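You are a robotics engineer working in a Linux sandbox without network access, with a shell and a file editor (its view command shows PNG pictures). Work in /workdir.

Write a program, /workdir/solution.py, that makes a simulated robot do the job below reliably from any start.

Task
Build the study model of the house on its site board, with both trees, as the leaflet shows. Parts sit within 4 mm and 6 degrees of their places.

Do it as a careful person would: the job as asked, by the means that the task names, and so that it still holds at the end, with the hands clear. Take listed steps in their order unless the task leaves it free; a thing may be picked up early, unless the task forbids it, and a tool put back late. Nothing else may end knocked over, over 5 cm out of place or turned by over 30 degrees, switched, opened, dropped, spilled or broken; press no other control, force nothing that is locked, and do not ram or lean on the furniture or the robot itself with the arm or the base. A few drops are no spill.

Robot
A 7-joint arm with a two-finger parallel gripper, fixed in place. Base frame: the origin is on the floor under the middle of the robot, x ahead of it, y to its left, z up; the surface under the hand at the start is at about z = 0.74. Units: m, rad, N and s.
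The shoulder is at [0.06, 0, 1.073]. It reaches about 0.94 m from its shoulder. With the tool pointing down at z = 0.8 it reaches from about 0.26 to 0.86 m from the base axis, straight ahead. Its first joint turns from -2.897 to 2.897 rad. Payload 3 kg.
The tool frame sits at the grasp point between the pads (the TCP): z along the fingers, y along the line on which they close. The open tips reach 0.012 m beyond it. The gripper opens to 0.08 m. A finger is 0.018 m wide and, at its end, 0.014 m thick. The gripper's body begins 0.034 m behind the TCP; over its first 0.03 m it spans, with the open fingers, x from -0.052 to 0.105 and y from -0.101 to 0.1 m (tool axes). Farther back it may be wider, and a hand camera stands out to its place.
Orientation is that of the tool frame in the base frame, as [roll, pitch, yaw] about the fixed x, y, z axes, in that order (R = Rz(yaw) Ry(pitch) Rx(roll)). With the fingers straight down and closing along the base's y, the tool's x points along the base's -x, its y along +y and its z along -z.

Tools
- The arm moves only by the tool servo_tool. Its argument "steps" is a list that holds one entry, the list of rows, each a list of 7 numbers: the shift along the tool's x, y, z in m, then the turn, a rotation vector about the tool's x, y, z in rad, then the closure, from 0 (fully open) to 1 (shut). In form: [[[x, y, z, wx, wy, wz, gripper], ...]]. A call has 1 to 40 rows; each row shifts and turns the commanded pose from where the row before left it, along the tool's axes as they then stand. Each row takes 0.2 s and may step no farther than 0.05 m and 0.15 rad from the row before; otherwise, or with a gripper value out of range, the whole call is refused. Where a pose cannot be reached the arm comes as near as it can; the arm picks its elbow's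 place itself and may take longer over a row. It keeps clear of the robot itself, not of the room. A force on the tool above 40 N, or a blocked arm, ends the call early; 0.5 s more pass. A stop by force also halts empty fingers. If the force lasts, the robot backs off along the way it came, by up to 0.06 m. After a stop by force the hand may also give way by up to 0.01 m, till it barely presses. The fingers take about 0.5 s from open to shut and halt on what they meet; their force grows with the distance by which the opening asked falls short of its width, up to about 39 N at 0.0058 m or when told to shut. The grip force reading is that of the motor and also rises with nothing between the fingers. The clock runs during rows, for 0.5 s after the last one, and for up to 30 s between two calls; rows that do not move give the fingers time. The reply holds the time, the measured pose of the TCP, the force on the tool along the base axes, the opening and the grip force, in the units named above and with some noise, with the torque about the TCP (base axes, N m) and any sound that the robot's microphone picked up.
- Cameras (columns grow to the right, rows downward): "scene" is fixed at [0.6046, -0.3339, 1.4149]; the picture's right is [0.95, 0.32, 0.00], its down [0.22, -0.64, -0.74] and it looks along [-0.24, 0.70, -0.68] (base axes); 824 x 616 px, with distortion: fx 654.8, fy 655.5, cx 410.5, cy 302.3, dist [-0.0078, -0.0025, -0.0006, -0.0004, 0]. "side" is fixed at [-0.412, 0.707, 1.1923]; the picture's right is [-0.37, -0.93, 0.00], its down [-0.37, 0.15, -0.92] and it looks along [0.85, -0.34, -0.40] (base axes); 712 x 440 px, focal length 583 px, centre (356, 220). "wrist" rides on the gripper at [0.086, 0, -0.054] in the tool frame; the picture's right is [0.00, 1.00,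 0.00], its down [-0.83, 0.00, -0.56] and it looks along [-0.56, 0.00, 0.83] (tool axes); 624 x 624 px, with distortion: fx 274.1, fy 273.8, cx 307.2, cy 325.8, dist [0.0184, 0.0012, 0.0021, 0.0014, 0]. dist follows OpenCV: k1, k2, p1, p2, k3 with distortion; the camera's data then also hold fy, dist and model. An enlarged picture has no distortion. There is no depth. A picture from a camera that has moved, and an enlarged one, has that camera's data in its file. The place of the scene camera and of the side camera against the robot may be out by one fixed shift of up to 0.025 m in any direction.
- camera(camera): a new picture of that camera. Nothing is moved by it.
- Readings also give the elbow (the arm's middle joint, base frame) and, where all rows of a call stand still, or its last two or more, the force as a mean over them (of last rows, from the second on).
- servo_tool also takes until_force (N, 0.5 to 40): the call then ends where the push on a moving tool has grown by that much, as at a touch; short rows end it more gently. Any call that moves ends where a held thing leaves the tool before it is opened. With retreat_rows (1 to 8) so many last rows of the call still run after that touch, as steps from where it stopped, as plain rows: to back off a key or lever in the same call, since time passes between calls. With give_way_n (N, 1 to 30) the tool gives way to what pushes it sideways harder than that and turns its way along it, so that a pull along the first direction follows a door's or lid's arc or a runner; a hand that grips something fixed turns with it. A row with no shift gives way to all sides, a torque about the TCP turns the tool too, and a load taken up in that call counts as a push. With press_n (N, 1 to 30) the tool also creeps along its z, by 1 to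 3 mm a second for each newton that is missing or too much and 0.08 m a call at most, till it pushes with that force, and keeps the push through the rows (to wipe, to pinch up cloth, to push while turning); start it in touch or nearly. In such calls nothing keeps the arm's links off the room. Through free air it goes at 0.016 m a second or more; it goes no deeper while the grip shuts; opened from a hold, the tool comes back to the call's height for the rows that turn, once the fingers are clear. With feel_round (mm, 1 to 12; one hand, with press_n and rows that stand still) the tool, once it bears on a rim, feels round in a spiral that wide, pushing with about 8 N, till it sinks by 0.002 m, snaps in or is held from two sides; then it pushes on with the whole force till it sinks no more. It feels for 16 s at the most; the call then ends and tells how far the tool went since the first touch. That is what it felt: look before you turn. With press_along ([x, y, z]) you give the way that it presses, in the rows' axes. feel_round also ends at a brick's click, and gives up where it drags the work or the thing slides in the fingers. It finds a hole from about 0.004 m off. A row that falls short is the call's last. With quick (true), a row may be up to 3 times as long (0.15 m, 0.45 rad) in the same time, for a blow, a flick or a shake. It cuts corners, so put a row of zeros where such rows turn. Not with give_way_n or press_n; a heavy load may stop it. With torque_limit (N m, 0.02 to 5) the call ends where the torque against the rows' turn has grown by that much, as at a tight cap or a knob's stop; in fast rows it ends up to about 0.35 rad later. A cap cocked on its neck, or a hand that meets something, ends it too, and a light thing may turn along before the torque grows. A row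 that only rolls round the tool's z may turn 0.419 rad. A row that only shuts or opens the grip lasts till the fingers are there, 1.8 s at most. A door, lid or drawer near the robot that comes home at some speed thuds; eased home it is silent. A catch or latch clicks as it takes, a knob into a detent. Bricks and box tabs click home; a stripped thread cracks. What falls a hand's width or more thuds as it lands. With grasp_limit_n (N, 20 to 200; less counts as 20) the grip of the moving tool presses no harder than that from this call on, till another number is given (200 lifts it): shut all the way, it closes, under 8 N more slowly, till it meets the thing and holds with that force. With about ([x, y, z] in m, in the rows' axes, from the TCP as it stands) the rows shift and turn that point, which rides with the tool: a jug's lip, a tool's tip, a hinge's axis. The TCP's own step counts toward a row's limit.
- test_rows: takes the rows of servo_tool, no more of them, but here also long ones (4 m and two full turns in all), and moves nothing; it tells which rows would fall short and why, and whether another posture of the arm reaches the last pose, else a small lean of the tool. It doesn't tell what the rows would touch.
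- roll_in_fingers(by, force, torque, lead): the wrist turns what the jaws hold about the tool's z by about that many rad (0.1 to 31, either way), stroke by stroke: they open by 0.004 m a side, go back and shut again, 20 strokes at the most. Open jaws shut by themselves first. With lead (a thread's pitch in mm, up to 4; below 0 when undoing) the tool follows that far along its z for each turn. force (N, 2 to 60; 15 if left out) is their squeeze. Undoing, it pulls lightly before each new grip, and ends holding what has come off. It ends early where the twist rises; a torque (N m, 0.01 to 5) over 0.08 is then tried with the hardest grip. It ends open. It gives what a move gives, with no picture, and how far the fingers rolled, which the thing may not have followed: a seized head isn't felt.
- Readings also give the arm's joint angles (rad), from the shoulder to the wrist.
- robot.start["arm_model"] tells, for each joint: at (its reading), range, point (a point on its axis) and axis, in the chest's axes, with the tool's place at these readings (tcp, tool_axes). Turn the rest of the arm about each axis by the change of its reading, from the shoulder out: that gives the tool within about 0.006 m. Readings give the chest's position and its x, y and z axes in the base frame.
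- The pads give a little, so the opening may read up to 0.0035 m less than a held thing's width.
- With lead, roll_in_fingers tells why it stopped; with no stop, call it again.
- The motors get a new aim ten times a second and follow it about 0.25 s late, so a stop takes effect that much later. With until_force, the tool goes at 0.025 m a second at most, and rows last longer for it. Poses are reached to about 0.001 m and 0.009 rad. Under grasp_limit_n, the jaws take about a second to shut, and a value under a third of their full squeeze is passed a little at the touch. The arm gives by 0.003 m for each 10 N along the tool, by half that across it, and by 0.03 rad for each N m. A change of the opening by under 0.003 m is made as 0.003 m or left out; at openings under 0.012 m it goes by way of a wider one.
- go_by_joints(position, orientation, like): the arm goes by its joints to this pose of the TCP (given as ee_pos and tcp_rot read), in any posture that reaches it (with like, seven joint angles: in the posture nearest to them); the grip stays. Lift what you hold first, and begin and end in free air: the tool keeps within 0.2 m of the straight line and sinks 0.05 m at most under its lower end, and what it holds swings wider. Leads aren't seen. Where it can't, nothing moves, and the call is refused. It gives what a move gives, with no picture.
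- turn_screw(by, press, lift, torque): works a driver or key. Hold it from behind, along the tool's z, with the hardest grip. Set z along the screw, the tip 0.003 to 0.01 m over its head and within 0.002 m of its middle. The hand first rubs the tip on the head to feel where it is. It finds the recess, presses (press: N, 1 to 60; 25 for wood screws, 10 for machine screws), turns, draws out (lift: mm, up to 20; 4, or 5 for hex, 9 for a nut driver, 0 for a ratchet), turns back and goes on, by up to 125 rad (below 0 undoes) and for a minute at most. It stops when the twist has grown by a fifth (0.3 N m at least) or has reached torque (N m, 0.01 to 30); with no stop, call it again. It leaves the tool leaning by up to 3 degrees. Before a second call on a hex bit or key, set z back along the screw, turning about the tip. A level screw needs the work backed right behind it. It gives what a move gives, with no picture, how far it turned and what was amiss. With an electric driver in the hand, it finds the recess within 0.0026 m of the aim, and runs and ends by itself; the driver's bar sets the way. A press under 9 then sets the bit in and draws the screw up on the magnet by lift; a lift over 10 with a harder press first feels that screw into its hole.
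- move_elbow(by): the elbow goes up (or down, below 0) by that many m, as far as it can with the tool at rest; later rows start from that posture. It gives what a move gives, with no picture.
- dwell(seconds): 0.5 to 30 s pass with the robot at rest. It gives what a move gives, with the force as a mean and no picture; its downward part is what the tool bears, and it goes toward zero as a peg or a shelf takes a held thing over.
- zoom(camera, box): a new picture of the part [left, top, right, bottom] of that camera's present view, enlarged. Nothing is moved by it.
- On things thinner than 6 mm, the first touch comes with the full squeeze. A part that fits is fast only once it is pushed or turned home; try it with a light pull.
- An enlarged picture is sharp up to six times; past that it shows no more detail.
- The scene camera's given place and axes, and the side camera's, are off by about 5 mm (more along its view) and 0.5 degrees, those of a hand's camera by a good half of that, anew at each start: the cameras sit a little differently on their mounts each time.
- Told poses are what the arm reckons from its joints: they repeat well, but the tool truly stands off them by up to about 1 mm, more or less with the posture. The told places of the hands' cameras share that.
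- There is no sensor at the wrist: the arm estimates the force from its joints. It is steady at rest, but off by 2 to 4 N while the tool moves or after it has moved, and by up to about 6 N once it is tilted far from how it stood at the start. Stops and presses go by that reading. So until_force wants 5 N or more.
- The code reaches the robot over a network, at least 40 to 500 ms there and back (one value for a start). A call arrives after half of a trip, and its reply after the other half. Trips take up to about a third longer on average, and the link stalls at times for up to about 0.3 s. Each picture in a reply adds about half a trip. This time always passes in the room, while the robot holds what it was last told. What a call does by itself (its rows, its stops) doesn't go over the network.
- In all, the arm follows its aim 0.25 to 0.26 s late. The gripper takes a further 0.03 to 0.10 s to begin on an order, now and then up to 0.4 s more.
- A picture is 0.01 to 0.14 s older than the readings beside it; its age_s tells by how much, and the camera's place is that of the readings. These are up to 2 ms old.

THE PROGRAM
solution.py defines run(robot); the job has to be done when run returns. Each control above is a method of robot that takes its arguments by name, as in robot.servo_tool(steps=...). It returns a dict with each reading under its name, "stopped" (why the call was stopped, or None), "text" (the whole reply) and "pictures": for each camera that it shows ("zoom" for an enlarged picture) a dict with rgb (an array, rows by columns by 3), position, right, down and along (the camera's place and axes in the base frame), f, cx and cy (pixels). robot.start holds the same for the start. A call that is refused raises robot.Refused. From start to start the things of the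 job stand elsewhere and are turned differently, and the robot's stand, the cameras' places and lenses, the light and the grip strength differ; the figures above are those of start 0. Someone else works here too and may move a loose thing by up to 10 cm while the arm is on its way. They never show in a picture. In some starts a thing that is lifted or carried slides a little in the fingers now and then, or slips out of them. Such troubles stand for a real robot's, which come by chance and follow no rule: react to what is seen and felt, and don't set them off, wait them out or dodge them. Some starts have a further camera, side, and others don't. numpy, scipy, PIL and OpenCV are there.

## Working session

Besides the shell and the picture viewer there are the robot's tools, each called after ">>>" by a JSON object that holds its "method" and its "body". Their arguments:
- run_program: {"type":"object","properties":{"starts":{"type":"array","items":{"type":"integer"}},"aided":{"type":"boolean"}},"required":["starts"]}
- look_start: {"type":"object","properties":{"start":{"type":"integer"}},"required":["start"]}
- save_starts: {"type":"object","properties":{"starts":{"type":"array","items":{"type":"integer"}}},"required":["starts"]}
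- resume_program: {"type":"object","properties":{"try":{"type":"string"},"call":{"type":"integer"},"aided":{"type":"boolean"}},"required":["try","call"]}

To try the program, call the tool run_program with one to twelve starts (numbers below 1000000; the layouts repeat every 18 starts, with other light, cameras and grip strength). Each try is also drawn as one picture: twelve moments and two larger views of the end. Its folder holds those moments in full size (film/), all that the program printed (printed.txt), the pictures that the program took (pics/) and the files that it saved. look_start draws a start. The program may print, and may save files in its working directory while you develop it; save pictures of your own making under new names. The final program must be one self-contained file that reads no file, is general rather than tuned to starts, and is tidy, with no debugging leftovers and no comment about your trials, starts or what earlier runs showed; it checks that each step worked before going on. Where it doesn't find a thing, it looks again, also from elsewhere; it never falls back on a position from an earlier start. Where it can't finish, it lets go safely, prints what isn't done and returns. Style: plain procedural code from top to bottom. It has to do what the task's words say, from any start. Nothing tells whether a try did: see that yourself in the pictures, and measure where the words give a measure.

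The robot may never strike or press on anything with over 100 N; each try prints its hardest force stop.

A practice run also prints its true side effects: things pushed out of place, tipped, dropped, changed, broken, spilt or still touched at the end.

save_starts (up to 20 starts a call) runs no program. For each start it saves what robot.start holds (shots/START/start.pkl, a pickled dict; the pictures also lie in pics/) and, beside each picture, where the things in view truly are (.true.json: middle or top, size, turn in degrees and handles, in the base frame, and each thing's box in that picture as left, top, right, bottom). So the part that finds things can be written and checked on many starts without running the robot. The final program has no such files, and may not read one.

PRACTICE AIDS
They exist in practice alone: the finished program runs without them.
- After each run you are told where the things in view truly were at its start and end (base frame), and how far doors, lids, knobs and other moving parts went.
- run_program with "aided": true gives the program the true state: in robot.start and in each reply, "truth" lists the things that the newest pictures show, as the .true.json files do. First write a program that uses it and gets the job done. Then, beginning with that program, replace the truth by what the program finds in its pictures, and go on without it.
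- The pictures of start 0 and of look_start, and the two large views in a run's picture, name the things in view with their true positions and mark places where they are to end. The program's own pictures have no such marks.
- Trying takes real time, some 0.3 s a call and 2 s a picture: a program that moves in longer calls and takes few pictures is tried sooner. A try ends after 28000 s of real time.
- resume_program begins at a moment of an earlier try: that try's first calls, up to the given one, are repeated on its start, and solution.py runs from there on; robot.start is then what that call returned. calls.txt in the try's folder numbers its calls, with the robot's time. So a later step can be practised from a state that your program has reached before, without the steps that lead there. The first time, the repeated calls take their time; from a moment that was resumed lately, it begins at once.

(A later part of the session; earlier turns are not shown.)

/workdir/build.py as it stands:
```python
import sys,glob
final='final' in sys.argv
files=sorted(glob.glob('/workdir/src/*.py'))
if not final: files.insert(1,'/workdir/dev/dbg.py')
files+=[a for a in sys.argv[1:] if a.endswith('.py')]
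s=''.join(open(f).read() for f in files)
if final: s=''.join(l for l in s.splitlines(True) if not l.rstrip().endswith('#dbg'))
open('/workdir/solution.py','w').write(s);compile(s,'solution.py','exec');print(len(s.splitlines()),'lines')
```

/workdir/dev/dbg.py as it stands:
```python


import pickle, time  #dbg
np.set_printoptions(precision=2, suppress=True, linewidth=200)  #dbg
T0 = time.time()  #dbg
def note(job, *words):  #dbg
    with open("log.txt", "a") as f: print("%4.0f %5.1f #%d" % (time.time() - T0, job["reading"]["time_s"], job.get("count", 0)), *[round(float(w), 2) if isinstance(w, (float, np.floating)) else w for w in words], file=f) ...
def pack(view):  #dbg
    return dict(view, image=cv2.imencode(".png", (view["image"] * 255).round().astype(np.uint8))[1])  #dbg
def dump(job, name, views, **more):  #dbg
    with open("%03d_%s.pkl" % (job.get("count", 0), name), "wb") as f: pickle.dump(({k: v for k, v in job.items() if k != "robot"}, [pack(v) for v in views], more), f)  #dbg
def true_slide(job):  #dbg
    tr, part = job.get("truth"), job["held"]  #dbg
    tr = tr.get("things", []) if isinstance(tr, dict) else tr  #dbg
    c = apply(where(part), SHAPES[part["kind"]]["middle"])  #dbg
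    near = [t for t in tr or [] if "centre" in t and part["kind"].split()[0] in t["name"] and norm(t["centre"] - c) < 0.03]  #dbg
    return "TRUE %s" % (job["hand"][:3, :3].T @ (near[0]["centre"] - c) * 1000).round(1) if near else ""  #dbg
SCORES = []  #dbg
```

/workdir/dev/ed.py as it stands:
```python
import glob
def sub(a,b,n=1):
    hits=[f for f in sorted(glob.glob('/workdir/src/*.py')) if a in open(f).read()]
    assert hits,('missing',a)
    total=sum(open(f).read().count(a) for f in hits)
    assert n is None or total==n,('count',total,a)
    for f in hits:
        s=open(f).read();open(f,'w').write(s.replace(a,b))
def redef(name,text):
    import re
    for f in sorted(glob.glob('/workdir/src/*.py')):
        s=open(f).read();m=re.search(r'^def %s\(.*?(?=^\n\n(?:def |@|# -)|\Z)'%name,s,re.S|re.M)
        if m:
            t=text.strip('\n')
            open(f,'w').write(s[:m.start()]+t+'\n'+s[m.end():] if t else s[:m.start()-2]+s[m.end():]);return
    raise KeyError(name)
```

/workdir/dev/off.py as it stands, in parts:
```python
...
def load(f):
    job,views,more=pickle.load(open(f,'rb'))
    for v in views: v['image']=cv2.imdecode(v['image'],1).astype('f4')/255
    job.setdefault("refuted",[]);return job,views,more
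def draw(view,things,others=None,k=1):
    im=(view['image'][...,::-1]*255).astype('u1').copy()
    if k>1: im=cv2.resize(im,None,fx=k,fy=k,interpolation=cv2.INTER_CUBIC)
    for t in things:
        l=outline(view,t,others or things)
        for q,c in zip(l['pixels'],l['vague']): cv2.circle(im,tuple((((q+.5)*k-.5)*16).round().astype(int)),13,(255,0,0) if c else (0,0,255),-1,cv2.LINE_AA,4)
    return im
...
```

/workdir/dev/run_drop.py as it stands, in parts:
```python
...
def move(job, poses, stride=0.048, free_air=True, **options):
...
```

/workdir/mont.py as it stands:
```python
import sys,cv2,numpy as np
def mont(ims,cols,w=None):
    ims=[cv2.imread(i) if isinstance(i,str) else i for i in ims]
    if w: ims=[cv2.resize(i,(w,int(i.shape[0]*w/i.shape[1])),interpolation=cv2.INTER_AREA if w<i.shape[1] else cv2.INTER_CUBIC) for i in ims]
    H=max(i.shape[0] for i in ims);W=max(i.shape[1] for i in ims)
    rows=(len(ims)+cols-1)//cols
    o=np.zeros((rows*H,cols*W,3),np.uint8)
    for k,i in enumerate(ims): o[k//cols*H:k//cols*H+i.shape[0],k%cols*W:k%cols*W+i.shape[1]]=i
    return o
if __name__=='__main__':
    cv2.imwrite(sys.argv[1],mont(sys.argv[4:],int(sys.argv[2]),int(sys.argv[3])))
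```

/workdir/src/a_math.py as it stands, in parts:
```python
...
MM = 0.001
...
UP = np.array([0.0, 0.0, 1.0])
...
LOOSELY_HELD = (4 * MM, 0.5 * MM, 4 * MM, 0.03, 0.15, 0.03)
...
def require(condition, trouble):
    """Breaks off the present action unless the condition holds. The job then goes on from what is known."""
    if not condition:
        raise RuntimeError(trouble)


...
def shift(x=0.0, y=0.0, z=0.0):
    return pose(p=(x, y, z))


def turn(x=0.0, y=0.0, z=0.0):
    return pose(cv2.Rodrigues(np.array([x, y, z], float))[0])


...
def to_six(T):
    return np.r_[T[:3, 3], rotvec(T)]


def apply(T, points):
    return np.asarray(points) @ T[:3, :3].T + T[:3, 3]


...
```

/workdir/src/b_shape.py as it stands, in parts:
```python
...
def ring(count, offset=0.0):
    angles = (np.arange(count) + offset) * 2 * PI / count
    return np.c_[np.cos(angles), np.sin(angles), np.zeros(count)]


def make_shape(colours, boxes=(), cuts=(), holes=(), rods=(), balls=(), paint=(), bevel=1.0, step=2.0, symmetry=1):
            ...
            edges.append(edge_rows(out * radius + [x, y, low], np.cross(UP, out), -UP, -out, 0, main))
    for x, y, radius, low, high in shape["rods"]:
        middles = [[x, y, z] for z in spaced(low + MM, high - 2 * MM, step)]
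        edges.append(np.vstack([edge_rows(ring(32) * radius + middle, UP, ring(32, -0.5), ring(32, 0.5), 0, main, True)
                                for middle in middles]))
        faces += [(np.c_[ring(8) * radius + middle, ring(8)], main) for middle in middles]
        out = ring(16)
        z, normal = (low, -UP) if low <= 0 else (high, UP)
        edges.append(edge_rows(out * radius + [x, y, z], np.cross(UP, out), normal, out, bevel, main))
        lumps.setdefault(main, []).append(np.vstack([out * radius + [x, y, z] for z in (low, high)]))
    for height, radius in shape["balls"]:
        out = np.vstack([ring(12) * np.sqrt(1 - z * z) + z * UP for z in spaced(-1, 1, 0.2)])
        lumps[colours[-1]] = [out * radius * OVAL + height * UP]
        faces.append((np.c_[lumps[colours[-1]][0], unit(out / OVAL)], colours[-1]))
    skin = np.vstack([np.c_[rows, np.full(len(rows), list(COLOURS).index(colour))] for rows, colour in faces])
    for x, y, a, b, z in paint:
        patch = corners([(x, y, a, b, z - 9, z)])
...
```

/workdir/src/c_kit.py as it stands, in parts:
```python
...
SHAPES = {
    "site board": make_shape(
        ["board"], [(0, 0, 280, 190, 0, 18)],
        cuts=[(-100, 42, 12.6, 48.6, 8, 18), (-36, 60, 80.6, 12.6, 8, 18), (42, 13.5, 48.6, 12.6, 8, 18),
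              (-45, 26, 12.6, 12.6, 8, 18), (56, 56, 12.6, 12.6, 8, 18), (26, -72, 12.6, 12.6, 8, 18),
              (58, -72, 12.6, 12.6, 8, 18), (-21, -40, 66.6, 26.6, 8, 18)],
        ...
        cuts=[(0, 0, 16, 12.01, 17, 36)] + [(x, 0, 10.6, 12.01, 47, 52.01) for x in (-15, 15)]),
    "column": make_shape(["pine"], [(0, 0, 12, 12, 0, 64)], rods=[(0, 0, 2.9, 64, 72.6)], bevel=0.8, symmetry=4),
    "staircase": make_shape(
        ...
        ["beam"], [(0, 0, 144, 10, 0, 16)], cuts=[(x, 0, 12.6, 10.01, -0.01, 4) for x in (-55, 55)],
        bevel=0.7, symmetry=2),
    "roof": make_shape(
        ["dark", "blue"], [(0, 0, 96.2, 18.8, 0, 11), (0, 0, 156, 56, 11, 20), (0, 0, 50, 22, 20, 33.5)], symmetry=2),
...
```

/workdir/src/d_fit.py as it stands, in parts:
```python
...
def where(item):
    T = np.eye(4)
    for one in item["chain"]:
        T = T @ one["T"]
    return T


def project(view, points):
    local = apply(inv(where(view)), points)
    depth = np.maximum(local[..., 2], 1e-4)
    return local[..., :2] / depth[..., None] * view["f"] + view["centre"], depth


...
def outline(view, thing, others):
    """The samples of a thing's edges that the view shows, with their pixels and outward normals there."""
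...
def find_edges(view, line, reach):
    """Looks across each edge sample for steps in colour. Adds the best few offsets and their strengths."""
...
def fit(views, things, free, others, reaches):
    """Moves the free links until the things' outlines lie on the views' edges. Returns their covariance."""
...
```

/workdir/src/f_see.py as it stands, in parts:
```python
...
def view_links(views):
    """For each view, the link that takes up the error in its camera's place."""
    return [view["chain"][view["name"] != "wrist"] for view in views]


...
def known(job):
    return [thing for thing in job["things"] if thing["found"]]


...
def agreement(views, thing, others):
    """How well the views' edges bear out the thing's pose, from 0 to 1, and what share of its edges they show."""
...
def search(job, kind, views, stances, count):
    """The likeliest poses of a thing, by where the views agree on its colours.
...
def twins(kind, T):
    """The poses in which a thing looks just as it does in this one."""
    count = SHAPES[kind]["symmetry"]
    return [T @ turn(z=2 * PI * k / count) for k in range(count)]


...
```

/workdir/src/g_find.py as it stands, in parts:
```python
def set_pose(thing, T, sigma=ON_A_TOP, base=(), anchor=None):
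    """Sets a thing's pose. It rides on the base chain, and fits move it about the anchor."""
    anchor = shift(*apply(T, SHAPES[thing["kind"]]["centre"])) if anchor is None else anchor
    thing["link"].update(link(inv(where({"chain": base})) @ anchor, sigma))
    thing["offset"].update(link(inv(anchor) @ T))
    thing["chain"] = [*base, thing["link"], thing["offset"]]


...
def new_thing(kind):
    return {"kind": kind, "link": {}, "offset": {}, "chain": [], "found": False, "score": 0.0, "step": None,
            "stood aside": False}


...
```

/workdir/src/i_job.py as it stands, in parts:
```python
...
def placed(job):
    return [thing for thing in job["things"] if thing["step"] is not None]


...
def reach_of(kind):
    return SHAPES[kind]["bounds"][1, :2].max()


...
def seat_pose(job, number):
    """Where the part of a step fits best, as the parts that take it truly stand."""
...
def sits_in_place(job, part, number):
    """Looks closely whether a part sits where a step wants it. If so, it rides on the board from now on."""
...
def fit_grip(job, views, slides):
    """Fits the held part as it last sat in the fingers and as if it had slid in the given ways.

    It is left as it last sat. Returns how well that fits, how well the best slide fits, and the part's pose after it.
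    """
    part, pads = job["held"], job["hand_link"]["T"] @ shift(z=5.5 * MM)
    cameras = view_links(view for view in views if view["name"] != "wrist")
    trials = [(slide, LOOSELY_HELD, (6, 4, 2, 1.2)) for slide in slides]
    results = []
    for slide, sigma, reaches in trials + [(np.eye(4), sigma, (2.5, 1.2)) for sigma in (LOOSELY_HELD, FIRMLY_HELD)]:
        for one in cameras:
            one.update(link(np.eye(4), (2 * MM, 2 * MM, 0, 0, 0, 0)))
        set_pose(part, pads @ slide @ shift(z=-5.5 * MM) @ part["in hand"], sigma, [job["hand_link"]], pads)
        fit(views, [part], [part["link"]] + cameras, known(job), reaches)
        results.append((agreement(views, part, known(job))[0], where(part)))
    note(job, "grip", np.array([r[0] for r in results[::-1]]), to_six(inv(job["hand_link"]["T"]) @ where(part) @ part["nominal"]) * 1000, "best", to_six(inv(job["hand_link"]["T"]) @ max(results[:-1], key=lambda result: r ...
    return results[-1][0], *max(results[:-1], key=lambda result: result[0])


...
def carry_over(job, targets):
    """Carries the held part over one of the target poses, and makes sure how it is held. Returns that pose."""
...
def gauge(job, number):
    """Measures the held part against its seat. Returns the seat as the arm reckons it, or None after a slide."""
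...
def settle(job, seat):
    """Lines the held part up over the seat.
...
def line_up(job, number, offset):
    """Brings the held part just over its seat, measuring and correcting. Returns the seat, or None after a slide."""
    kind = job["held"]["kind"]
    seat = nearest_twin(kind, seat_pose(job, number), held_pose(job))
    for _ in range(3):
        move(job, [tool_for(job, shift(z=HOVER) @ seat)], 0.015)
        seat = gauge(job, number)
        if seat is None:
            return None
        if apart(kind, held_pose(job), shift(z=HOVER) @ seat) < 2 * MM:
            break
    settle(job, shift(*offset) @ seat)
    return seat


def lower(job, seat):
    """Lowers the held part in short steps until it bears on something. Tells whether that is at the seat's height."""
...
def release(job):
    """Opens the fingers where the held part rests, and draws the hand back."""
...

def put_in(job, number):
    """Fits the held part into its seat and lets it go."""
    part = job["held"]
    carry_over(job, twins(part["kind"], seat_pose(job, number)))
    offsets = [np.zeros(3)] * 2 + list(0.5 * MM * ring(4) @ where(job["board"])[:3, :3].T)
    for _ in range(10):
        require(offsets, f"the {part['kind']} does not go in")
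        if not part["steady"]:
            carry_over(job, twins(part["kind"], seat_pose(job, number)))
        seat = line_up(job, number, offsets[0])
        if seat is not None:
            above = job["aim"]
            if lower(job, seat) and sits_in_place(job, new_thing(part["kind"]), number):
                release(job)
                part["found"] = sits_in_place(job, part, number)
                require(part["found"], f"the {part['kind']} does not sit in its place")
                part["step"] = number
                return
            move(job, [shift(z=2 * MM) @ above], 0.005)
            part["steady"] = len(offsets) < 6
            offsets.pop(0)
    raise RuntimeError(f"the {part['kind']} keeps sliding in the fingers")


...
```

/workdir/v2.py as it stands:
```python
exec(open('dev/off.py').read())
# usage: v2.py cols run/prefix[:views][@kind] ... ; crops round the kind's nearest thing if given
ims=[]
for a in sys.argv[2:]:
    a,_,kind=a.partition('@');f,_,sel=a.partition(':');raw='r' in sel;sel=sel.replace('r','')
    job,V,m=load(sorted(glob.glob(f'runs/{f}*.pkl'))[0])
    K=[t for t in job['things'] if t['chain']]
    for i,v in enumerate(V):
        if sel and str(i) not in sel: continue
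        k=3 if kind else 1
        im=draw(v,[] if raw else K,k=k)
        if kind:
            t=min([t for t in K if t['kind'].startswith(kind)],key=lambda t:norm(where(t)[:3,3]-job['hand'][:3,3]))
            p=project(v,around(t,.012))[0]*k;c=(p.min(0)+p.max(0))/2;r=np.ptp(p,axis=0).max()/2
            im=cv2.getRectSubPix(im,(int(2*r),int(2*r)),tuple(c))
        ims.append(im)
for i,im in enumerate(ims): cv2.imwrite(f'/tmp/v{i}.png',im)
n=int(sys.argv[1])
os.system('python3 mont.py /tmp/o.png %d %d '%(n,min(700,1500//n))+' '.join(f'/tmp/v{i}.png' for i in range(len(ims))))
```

>>> {"method": "resume_program", "body": {"try": "032_start41", "call": 626}}

```text
start 41: the program ran to its end; ended at 672 s after 7 calls; force stops 0; side effects: am beam0 is still touched; picture: runs/035_start41/film.png
truly, at the start (base frame, m): site board middle [0.495, -0.032, 0.749], turned -95.0 degrees; window wall middle [0.607, 0.253, 0.778], turned -105.0 degrees; red wall middle [0.55, 0.313, 0.778], turned -105.0 degrees; blue wall middle [0.461, 0.25, 0.778], turned -105.0 degrees; model column middle [0.482, -0.282, 0.782], turned -88.0 degrees; model column middle [0.484, -0.332, 0.782], turned -88.0 degrees; model column middle [0.537, -0.279, 0.782], turned -88.0 degrees; model column middle [0.539, -0.329, 0.782], turned -88.0 degrees; model staircase middle [0.694, -0.381, 0.778], turned -6.0 degrees; long floor slab middle [0.407, -0.361, 0.746], turned -92.0 degrees; terrace slab middle [0.328, 0.235, 0.746], turned 164.0 degrees; notched wall middle [0.528, 0.232, 0.772], turned -105.0 degrees; notched wall middle [0.483, 0.331, 0.772], turned -105.0 degrees; roof beam middle [0.329, -0.01, 0.748], turned 95.0 degrees; roof beam middle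 [0.285, -0.041, 0.748], turned 98.0 degrees; roof slab middle [0.314, -0.304, 0.757], turned 105.0 degrees
truly, at the end (base frame, m): site board middle [0.495, -0.032, 0.749], turned -95.0 degrees; window wall middle [0.558, -0.001, 0.78], turned -95.0 degrees; red wall middle [0.545, 0.065, 0.78], turned 176.0 degrees; blue wall middle [0.505, -0.075, 0.78], turned -95.0 degrees; model column middle [0.524, 0.011, 0.784], turned -95.0 degrees; model column middle [0.421, -0.052, 0.784], turned 175.0 degrees; model column middle [0.546, -0.091, 0.784], turned 176.0 degrees; model column middle [0.418, -0.084, 0.784], turned 86.0 degrees; model staircase middle [0.456, -0.007, 0.786], turned -95.0 degrees; long floor slab middle [0.539, -0.015, 0.818], turned -95.0 degrees; terrace slab middle [0.456, -0.07, 0.818], turned -94.0 degrees; notched wall middle [0.545, 0.049, 0.843], turned 175.0 degrees; notched wall middle [0.535, -0.061, 0.843], turned 175.0 degrees; roof beam middle [0.525, -0.005, 0.87], turned 85.0 degrees; roof beam middle [0.285, -0.041, 0.748], turned 98.0 degrees; roof slab middle [0.314, -0.304, 0.757], turned 105.0 degrees
left 1.4 xy [-1.04  0.25] yaw -0.12 pitch -0.4 F [ 0.  -0.5 -4.8] T [-0.1  -0.16 -0.13]
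1.3 left 1.5 xy [0.07 0.64] yaw -0.23 pitch -0.5 F [-0.9 -0.9 -4.6] T [-0.06 -0.26  0.01]
-1.3 left 1.6 xy [-1.8   0.32] yaw -0.12 pitch -0.3 F [ 1.1 -0.2 -1.7] T [-0.02 -0.27  0.04]
2.5 left 1.4 xy [1.27 0.36] yaw -0.23 pitch -0.5 F [-0.8  0.1 -4.9] T [-0.08 -0.23  0.21]
-2.5 left 1.7 xy [-2.25  0.37] yaw -0.12 pitch -0.1 F [ 1.2  0.1 -3.9] T [ 0.23 -0.23  0.38]
4 left 1.4 xy [3.28 0.45] yaw -0.23 pitch -0.5 F [ 0.1  0.5 -2.3] T [-0.2  -0.16  0.19]
-4 left 1.4 xy [-4.03  0.33] yaw -0.12 pitch -0.0 F [ 2.1 -2.3 -7.4] T [-0.1   0.09 -0.01]
0 left 1.4 xy [-1.06  0.38] yaw -0.12 pitch -0.2 F [ 1.7 -2.1 -3.4] T [-0.5  -0.62  0.25]
```

```bash
cd /workdir; ./lg 032_start47 | grep -E "^#2(0[89]|1[0-9]) " | cut -c1-260;  ./lg 032_start38 | sed -n '/step 5 column/,/step 6/p' | cut -c1-150; python3 v2.py 2 032_start47/213_ready 032_start47/215_review:0
```

```text
#208 confirm 12 0.99 rival 0.99 0.81 [-0.23 0.2 4.47]
#210 confirm 12 0.99 rival 0.99 0.82 [-0.22 0.49 4.91]
#210 === step 13 beam 1
#210 hold beam 128 232 1.5 at [0. 0. 14.] w 10.0 pick [0.47 -1.33 -0. -0. ] put [0.57 -1.67 0. -0. ]
#213 follow beam 0.94 [0.42 0.08 -0.18 -0.01 1.46 1.48]
#213 STOP stopped in row 2: the force on the tool changed by as much as was asked; the commanded pose now lies on the row's line, as far along as the tool got [0.4667, 0.2402, 0.7687] [0.9, -0.8, 1.0] 0.02
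#213 SETBACK the arm was stopped (stopped in row 2: the force on the tool changed by as much as was asked; the commanded pose now lies on the row's line, as far along as the tool got)
#213 === step 13 beam 2
#213 hold beam 128 230 1.5 at [0. 0. 14.] w 10.0 pick [0.47 -1.33 0. 0. ] put [0.57 -1.67 0. -0. ]
#215 follow beam 0.31 [1.46 -0.57 0.06 0.02 0.36 8.67]
#215 REVIEW beam 0.25 0.43
#215 follow beam 0.31 [1.46 -0.57 0.06 0.02 0.36 8.67]
#215 fit beam [0.5, 0.43, 0.33] [0.83 0.83 0.64] [430.79 277.12 740.03] up [0. -0. 1.]
#215 SETBACK the beam has been moved
#215 === step 13 beam 3
#215 hold beam 216 160 2.02 at [-23.83 0. 14. ] w 10.0 pick [0.46 -1.29 0. -0. ] put [0.57 -1.71 0. -0. ]
#218 follow beam 0.96 [-0.2 -0.23 -0.1 -0. 0.42 -0.3 ]
#218 closed 9.4 35.1 [0.7, -2.6, 0.8] [-0.39 -0.38 0.44 -3.59 -0.42 -2.26]
#218 hold beam 1 2 1.68 at [-23.45 0. 13.56] w 10.0 pick [0.46 -1.29 -0. 0. ] put [0.57 -1.71 0. -0. ]
#219 grip [0.89 0.88 0.91] [-0.79 -0.03 -0.06 -0.04 0.63 -0.63] best [-1.28 1.68 31.34] TRUE [0.1 0.7 0.5]
#80 === step 5 column 1
#80 hold column 1 1 0.59 at [0. 0. 61.52] w 12.0 pick [0.68 -0.48 0. -0. ] put [0.56 -0.13 -0. 0. ]
#83 follow column 0.86 [-0.15 0.51 0.39 -0.57 0.41 -8.69]
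#83 closed 11.2 44.9 [-0.9, -0.6, -1.2] [-0.34 -0.3 -0.68 -1.19 -0.57 -4.49]
#86 grip [0.98 0.98 0.47..] [0.9 -0.01 0.23 -0.96 1.69 4.36] best [0.73 0.38 3.76] TRUE [-0.3 0. -0.3]
#86 hold column 1 4 0.23 at [-0.02 1.07 62.58] w 12.0 pick [0.64 0.48 -0.01 -0. ] put [0.56 -0.14 0. -0. ]
#87 grip [0.9 0.95 0.94] [0.65 -0.02 0.4 -0.46 4.07 6.58] best [-2.79 2.36 41.93] TRUE [-0.2 0.7 -0.2]
#88 grip [0.93 0.95 0.95] [0.67 -0.03 0.38 -0.82 4.29 6.68] best [-2.82 2.36 42.95] TRUE [-0.2 1. -0.5]
#90 gauge [0.1 0.42 16.45 1.04 1.11 -6.47] board [0.06 -0.07 -0.09] [0.93 0. 0.94 0.99 0.99 0.98]
#90 settle 1 [-0. 0.06 -0.03]
#90 BLOCKED 16.39 left 9.69 4.0:-0.1,0.3,4.5 F-1 6.4:-0.1,0.2,6.5 F-2 8.8:-0.1,0.2,6.7 F2
#93 grip [0.97 0.97 0.47..] [0.77 -0.05 0.32 -0.55 3.85 9.86] best [0.72 0.35 4.45] TRUE [-0.3 0.6 -0.2]
#93 hold column 1 4 0.23 at [-0.06 1.06 62.55] w 12.0 pick [0.64 0.48 0. -0.01] put [0.56 -0.14 0. -0.01]
#94 grip [0.9 0.91 0.94] [0.66 -0.05 0.33 -0.67 5.04 10.88] best [-3. 2.53 43.85] TRUE [-0.1 0.8 0.2]
#95 grip [0.94 0.96 0.96] [0.68 -0.04 0.38 -0.68 4.9 12.06] best [-2.96 2.46 45. ] TRUE [0.1 0.7 -0.2]
#97 gauge [-0.3 1. 15.39 2.27 -0.07 -3.55] board [0.1 0.02 0.12] [0.92 0. 0.96 0.99 0.99 0.98]
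#97 settle 6 [0.05 0.05 -0.03]
#97 BLOCKED 15.83 left 9.13 4.0:0.1,0.0,3.6 F-2 6.3:0.1,0.0,6.6 F-1 8.6:0.1,0.0,6.7 F4
#98 grip [0.95 0.92 0.93] [0.73 -0.05 0.34 -0.49 5.3 11.92] best [-2.98 2.39 47.59] TRUE [-0.2 0.3 -0.2]
#100 gauge [0.46 0.79 15.47 2.03 -0.33 -3.26] board [0.06 -0.21 -0.07] [0.95 0. 0.92 0.99 0.99 0.97]
#100 settle 4 [-0.08 0.13 -0.03]
#100 BLOCKED 15.61 left 9.51 4.0:-0.1,-0.2,4.0 F-2 6.3:-0.1,0.0,6.1 F-2 8.5:-0.2,0.0,6.1 F3
#101 grip [0.94 0.94 0.94] [0.78 -0.03 0.31 -0.2 5.61 10.93] best [-2.84 2.36 46.49] TRUE [0.3 0.7 0. ]
#103 gauge [0.34 0.49 15.66 1.19 -0.42 -3.02] board [-0.06 0.15 0.05] [0.94 0. 0.95 0.98 0.99 0.98]
#103 settle 8 [0.04 0.04 -0.02]
#103 BLOCKED 15.41 left 9.61 4.0:0.4,-0.2,3.8 F-1 6.2:0.2,-0.3,5.6 F0 8.5:0.3,-0.2,5.8 F4
#104 grip [0.93 0.95 0.95] [0.81 -0.03 0.3 -0.6 5.67 11.25] best [-2.85 2.36 47.14] TRUE [-0.2 0.9 -0. ]
#106 gauge [-0.03 0.73 15.57 1.01 -0.06 -3.26] board [-0.04 0.07 -0. ] [0.93 0. 0.96 0.99 0.99 0.98]
#106 settle 3 [0.09 -0.1 -0.02]
#106 BLOCKED 15.62 left 9.12 4.0:0.2,-0.3,3.4 F-0 6.3:-0.1,0.4,6.1 F-1 8.5:-0.3,0.3,6.5 F4
#107 grip [0.93 0.94 0.95] [0.81 -0.03 0.3 -0.41 5.61 11.01] best [-2.87 2.35 47.6 ] TRUE [-0.3 0.9 0.1]
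#109 gauge [-0.1 0.52 15.69 0.58 -0.1 -3.71] board [0.05 0.01 0.06] [0.92 0. 0.96 0.99 0.99 0.97]
#109 settle 5 [-0. 0.11 -0.03]
#109 lower 15.79 left 0.09 4.0:0.1,-0.1,4.0 F-2 6.3:-0.2,-0.1,6.3 F-2 8.6:0.0,0.1,8.9 F0 10.9:-0.1,-0.2,11.2 F1 13.2:0.1,-0.4,12.5 F-1 15.5:-0.1,-0.2,
#111 confirm 5 0.87 rival 0.95 4.81 [-0.06 0.15 -1.3 ]
#113 confirm 5 0.9 rival 0.84 3.25 [-0.08 0.1 -0.38]
#113 === step 6 column 1
```

View /tmp/o.png

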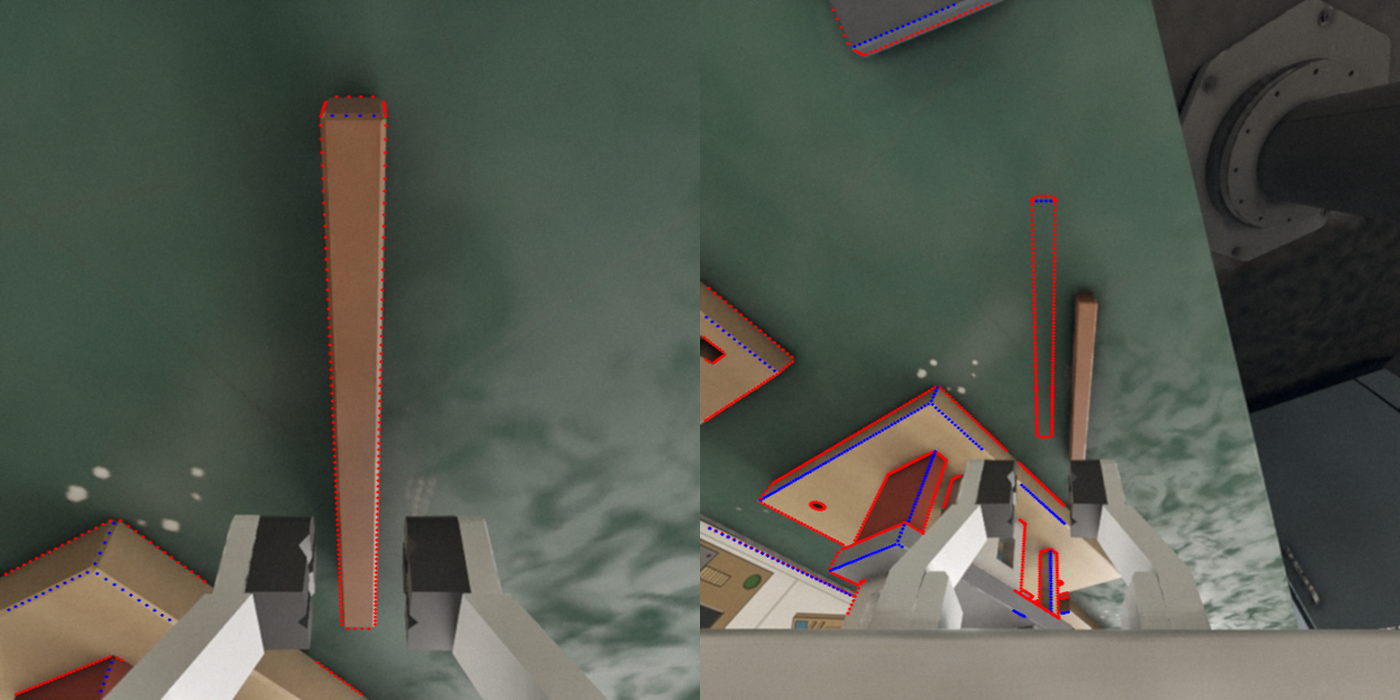

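```bash
cd /workdir; cat > t26.py <<'EOF'
exec(open('dev/off.py').read())
def note(*a): pass
import collections
R=collections.defaultdict(list);ims=[]
for f in sorted(glob.glob('runs/032*/*gauge.pkl')):
    job,V,m=pickle.load(open(f,'rb'))
    if m['number'] not in (3,5): continue
    job,V,m=load(f);part,board=job['held'],job['board']
    fit(V,[part,board]+placed(job),[part["link"],board["link"]]+view_links(V),known(job),(2.5,1.5,1))
    v=V[0];l=find_edges(v,outline(v,part,known(job)),1.0*MM);off=l['offsets'][:,0]/l['scale']*1000
    loc=l['local']@(inv(job['hand'])@where(part))[:3,:3].T*1000;z=l['local'][:,2]*1000
    for p,h,o,c,q in zip(loc,z,off,l['crease'],l['quality'][:,0]):
        if q<.2: continue
        key=('tip' if h>71 else 'peg' if h>64.5 else 'top' if h>63 else 'foot' if h<1 else 'side%d'%(h//22),'crease' if c else '', 'y' if abs(p[1])>abs(p[0]) and (h>63 or h<1) else '+x' if p[0]>0 else '-x')
        R[key].append(o)
    if len(ims)<3 and m['number']==3:
        c=project(v,apply(where(part),[0,0,.066]))[0];ims.append(cv2.getRectSubPix(draw(v,[part],k=6),(500,500),tuple(c*6)))
for k in sorted(R): print(k,len(R[k]),'%.2f +- %.2f'%(np.median(R[k]),np.std(R[k])))
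cv2.imwrite('/tmp/o.png',np.hstack(ims))
EOF
python3 t26.py
```

```text
('foot', '', '+x') 90 0.05 +- 0.17
('peg', '', 'y') 108 -0.07 +- 0.27
('side0', '', '+x') 396 -0.01 +- 0.37
('side1', '', '+x') 360 -0.00 +- 0.34
('side2', '', '+x') 50 -0.02 +- 0.34
('tip', '', '-x') 80 -0.04 +- 0.26
('tip', '', 'y') 76 -0.27 +- 0.29
('tip', 'crease', '+x') 58 0.73 +- 0.41
('tip', 'crease', 'y') 69 0.60 +- 0.59
('top', '', '-x') 59 -0.23 +- 0.25
('top', 'crease', '+x') 90 0.35 +- 0.23
```

View /tmp/o.png

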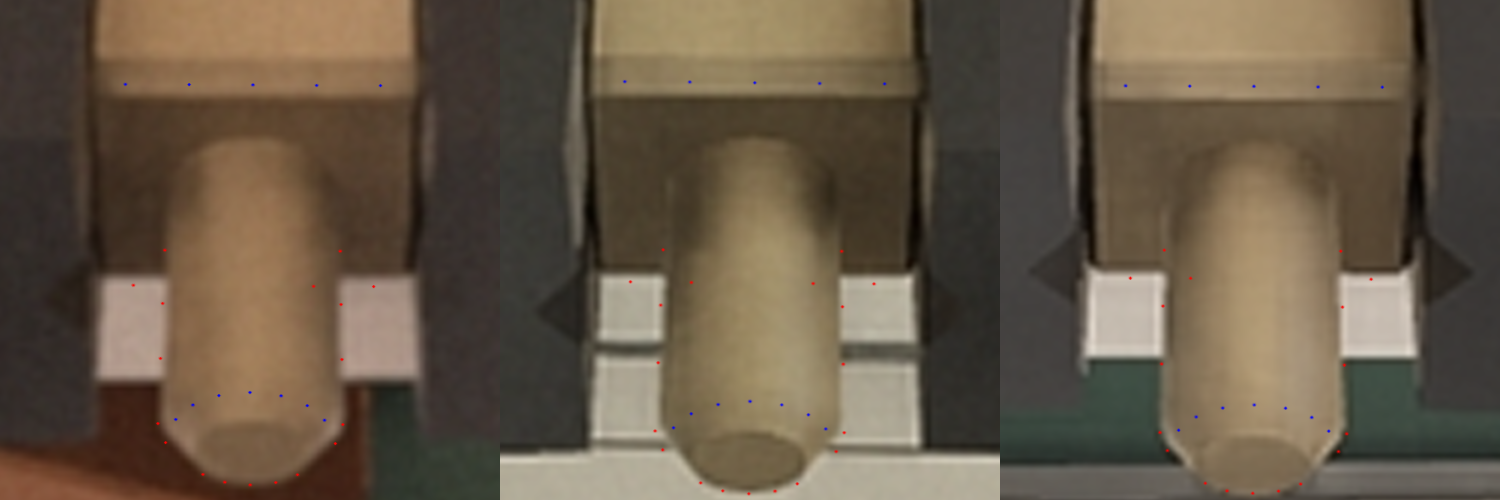

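```bash
cd /workdir; cat > t27.py <<'EOF'
exec(open('dev/off.py').read())
def note(*a): pass
import re,copy
kit=open('src/c_kit.py').read()
def variant(kind,subs):
    s=re.search(r'^    "%s": (make_shape\(.*?\)),\n(?=    "|\})'%kind,kit,re.S|re.M).group(1)
    for a,b in subs: s,n=re.subn(a,b,s);assert n,a
    return eval(s)
B=lambda *bs:[[(r'bevel=[\d.]+','bevel=%s'%b)] for b in bs]
C={'column':((3,5),[[],[('2.9, 64, 72.6','2.85, 64, 73'),('0.8','0.96')],[('2.9, 64, 72.6','2.85, 64, 73'),('0.8','1.1')],[('2.9, 64, 72.6','2.85, 64, 72.8'),('0.8','0.96')]]),
 'red wall':((1,),B(.6,.8,.96,1.15)),'window wall':((2,),B(.6,.8,.96,1.15)),'notched wall':((10,),B(.6,.8,.96,1.15)),'beam':((13,),B(.5,.7,.85,1.)),'terrace slab':((9,),B(.55,.75,.96,1.15))}
for kind in sys.argv[1:]:
    steps,vs=C[kind];D=[]
    for f in sorted(glob.glob('runs/032*/*gauge.pkl')+glob.glob('runs/026*/*gauge.pkl')):
        n=pickle.load(open(f,'rb'))[2]['number']
        if n in steps and (f[:17],n) not in [d[1] for d in D]: D.append((f,(f[:17],n)))
    for subs in vs:
        SHAPES[kind]=variant(kind,subs);out=[]
        for f,_ in D[:12]:
            job,V,m=load(f);part,board=job['held'],job['board'];h=job['hand_link']
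            set_pose(part,where(part),LOOSELY_HELD,[h],h['T']@shift(z=5.5*MM))
            fit(V,[part,board],[part["link"],board["link"]]+view_links(V),known(job),(2.5,1.2))
            T0_=inv(h['T'])@where(part)
            l=find_edges(V[0],outline(V[0],part,known(job)),MM);o=(l['offsets'][:,0]/l['scale']*1000)[l['vague']==0];a=agreement(V[:1],part,known(job))[0]
            set_pose(part,where(part),LOOSELY_HELD,[h],h['T']@shift(z=5.5*MM));fit(V[:1],[part],[part['link']],known(job),(2.5,1.2))
            d=to_six(inv(h['T'])@where(part)@inv(T0_))*1000;e=to_six(T0_@part['nominal'])*1000
            out.append([np.median(np.abs(o)),np.median(o),a,*d[[0,2,4]],*e[[0,2,4]]])
        print(kind,[b for a,b in subs],'|res| %.3f res %.3f agree %.3f | wrist-only dx %.2f dz %.2f dp %.1f | vs nominal x %.2f z %.2f p %.1f'%tuple(np.mean(out,0)))
EOF
(OMP_NUM_THREADS=1 python3 t27.py column "red wall" "terrace slab" > /tmp/1 & OMP_NUM_THREADS=1 python3 t27.py "window wall" "notched wall" beam > /tmp/2; wait); cat /tmp/1 /tmp/2
```

```text
column [] |res| 0.123 res -0.083 agree 0.915 | wrist-only dx -1.21 dz 0.61 dp 16.5 | vs nominal x 0.40 z 0.20 p 5.1
column ['2.85, 64, 73', '0.96'] |res| 0.176 res -0.097 agree 0.905 | wrist-only dx -1.58 dz 0.88 dp 19.9 | vs nominal x 0.34 z 0.30 p 6.7
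column ['2.85, 64, 73', '1.1'] |res| 0.140 res -0.063 agree 0.919 | wrist-only dx -1.30 dz 0.70 dp 17.8 | vs nominal x 0.25 z 0.37 p 8.8
column ['2.85, 64, 72.8', '0.96'] |res| 0.126 res -0.066 agree 0.918 | wrist-only dx -1.19 dz 0.59 dp 16.9 | vs nominal x 0.34 z 0.29 p 6.7
red wall ['bevel=0.6'] |res| 0.074 res -0.031 agree 0.953 | wrist-only dx -0.46 dz 0.29 dp 7.5 | vs nominal x 0.20 z 0.87 p -0.1
red wall ['bevel=0.8'] |res| 0.060 res -0.008 agree 0.969 | wrist-only dx -0.40 dz -0.00 dp 9.5 | vs nominal x 0.24 z 0.97 p -0.2
red wall ['bevel=0.96'] |res| 0.067 res 0.009 agree 0.966 | wrist-only dx -0.14 dz -0.21 dp 7.2 | vs nominal x 0.27 z 1.00 p -0.2
red wall ['bevel=1.15'] |res| 0.097 res 0.028 agree 0.954 | wrist-only dx -0.10 dz -0.43 dp 9.4 | vs nominal x 0.33 z 1.05 p -0.4
terrace slab ['bevel=0.55'] |res| 0.080 res -0.045 agree 0.950 | wrist-only dx -0.18 dz 0.25 dp -4.5 | vs nominal x -0.03 z 0.18 p -3.0
terrace slab ['bevel=0.75'] |res| 0.064 res -0.013 agree 0.958 | wrist-only dx -0.13 dz 0.19 dp -4.3 | vs nominal x 0.07 z 0.11 p -3.1
terrace slab ['bevel=0.96'] |res| 0.069 res 0.010 agree 0.964 | wrist-only dx -0.04 dz 0.10 dp -3.8 | vs nominal x 0.15 z 0.06 p -3.8
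terrace slab ['bevel=1.15'] |res| 0.090 res 0.029 agree 0.967 | wrist-only dx 0.04 dz 0.03 dp -3.2 | vs nominal x 0.22 z 0.02 p -5.0
window wall ['bevel=0.6'] |res| 0.052 res 0.019 agree 0.961 | wrist-only dx -0.01 dz -0.16 dp 2.8 | vs nominal x 0.11 z 0.64 p -0.0
window wall ['bevel=0.8'] |res| 0.066 res 0.039 agree 0.963 | wrist-only dx 0.01 dz -0.30 dp 4.6 | vs nominal x 0.18 z 0.60 p -0.5
window wall ['bevel=0.96'] |res| 0.087 res 0.053 agree 0.963 | wrist-only dx 0.09 dz -0.39 dp 5.0 | vs nominal x 0.23 z 0.57 p -0.9
window wall ['bevel=1.15'] |res| 0.110 res 0.069 agree 0.955 | wrist-only dx 0.19 dz -0.52 dp 5.5 | vs nominal x 0.27 z 0.55 p -1.4
notched wall ['bevel=0.6'] |res| 0.048 res 0.013 agree 0.983 | wrist-only dx 0.01 dz 0.00 dp 0.2 | vs nominal x -0.11 z 0.14 p 0.3
notched wall ['bevel=0.8'] |res| 0.048 res 0.024 agree 0.974 | wrist-only dx 0.11 dz -0.07 dp 0.5 | vs nominal x -0.03 z 0.09 p 0.2
notched wall ['bevel=0.96'] |res| 0.057 res 0.027 agree 0.972 | wrist-only dx 0.20 dz -0.13 dp 0.7 | vs nominal x 0.03 z 0.05 p 0.2
notched wall ['bevel=1.15'] |res| 0.067 res 0.033 agree 0.967 | wrist-only dx 0.31 dz -0.20 dp 1.2 | vs nominal x 0.07 z 0.03 p 0.4
beam ['bevel=0.5'] |res| 0.140 res -0.062 agree 0.910 | wrist-only dx -0.26 dz 0.98 dp 3.2 | vs nominal x -0.16 z 0.27 p -0.6
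beam ['bevel=0.7'] |res| 0.127 res -0.026 agree 0.920 | wrist-only dx -0.13 dz 0.79 dp 1.9 | vs nominal x -0.08 z 0.28 p -0.4
beam ['bevel=0.85'] |res| 0.100 res -0.009 agree 0.924 | wrist-only dx -0.09 dz 0.70 dp 2.7 | vs nominal x -0.02 z 0.28 p -0.4
beam ['bevel=1.0'] |res| 0.120 res 0.005 agree 0.923 | wrist-only dx -0.05 dz 0.59 dp 3.4 | vs nominal x 0.03 z 0.28 p -0.6
```

```bash
cd /workdir; cat > /tmp/e.py <<'EOF'
exec(open('/workdir/dev/ed.py').read())
sub('rods=[(0, 0, 2.9, 64, 72.6)], bevel=0.8','rods=[(0, 0, 2.85, 64, 72.7)], bevel=1.0')
sub('''        bevel=0.7, symmetry=2),
    "roof"''','''        bevel=0.85, symmetry=2),
    "roof"''')
sub('bevel=0.75','bevel=0.85',2)
sub('np.cross(UP, out), normal, out, bevel, main))','np.cross(UP, out), normal, out, bevel, main, True))')
sub('settle(job, shift(*offset) @ seat)','settle(job, seat @ offset)')
redef('put_in','''
def put_in(job, number):
    """Fits the held part into its seat and lets it go. With each try, the aim goes on round a widening spiral."""
    part = job["held"]
    kind = part["kind"]
    for count in range(10):
        spread = 0.26 * MM * np.sqrt(max(count - 1, 0))
        offset = shift(*spread * ring(1, 0.382 * count)[0]) @ turn(z=0.5 * spread * np.sin(1.7 * count) / reach_of(kind))
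        carry_over(job, twins(kind, seat_pose(job, number)))
        seat = line_up(job, number, offset)
        if seat is None:
            continue
        above = job["aim"]
        if lower(job, seat) and sits_in_place(job, new_thing(kind), number):
            release(job)
            part["found"] = sits_in_place(job, part, number)
            require(part["found"], f"the {kind} does not sit in its place")
            part["step"] = number
            return
        part["steady"] = False
        move(job, [shift(z=2 * MM) @ above], 0.005)
    raise RuntimeError(f"the {kind} does not go in")
''')
EOF
python3 /tmp/e.py; sed -i "s/^C={'column':((3,5),.*/C={'column':((3,5),[[],[('72.7','73')],[('72.7','72.4')]]),/" t27.py; python3 t27.py column
```

```text
column [] |res| 0.134 res -0.064 agree 0.933 | wrist-only dx -0.94 dz 0.53 dp 13.4 | vs nominal x 0.38 z 0.33 p 5.6
column ['73'] |res| 0.133 res -0.060 agree 0.929 | wrist-only dx -1.33 dz 0.80 dp 16.1 | vs nominal x 0.43 z 0.42 p 4.5
column ['72.4'] |res| 0.153 res -0.042 agree 0.918 | wrist-only dx -0.54 dz 0.22 dp 10.9 | vs nominal x 0.35 z 0.20 p 6.9
```

```bash
cd /workdir; python3 build.py dev/run_drop.py
```

```text
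1925 lines
```

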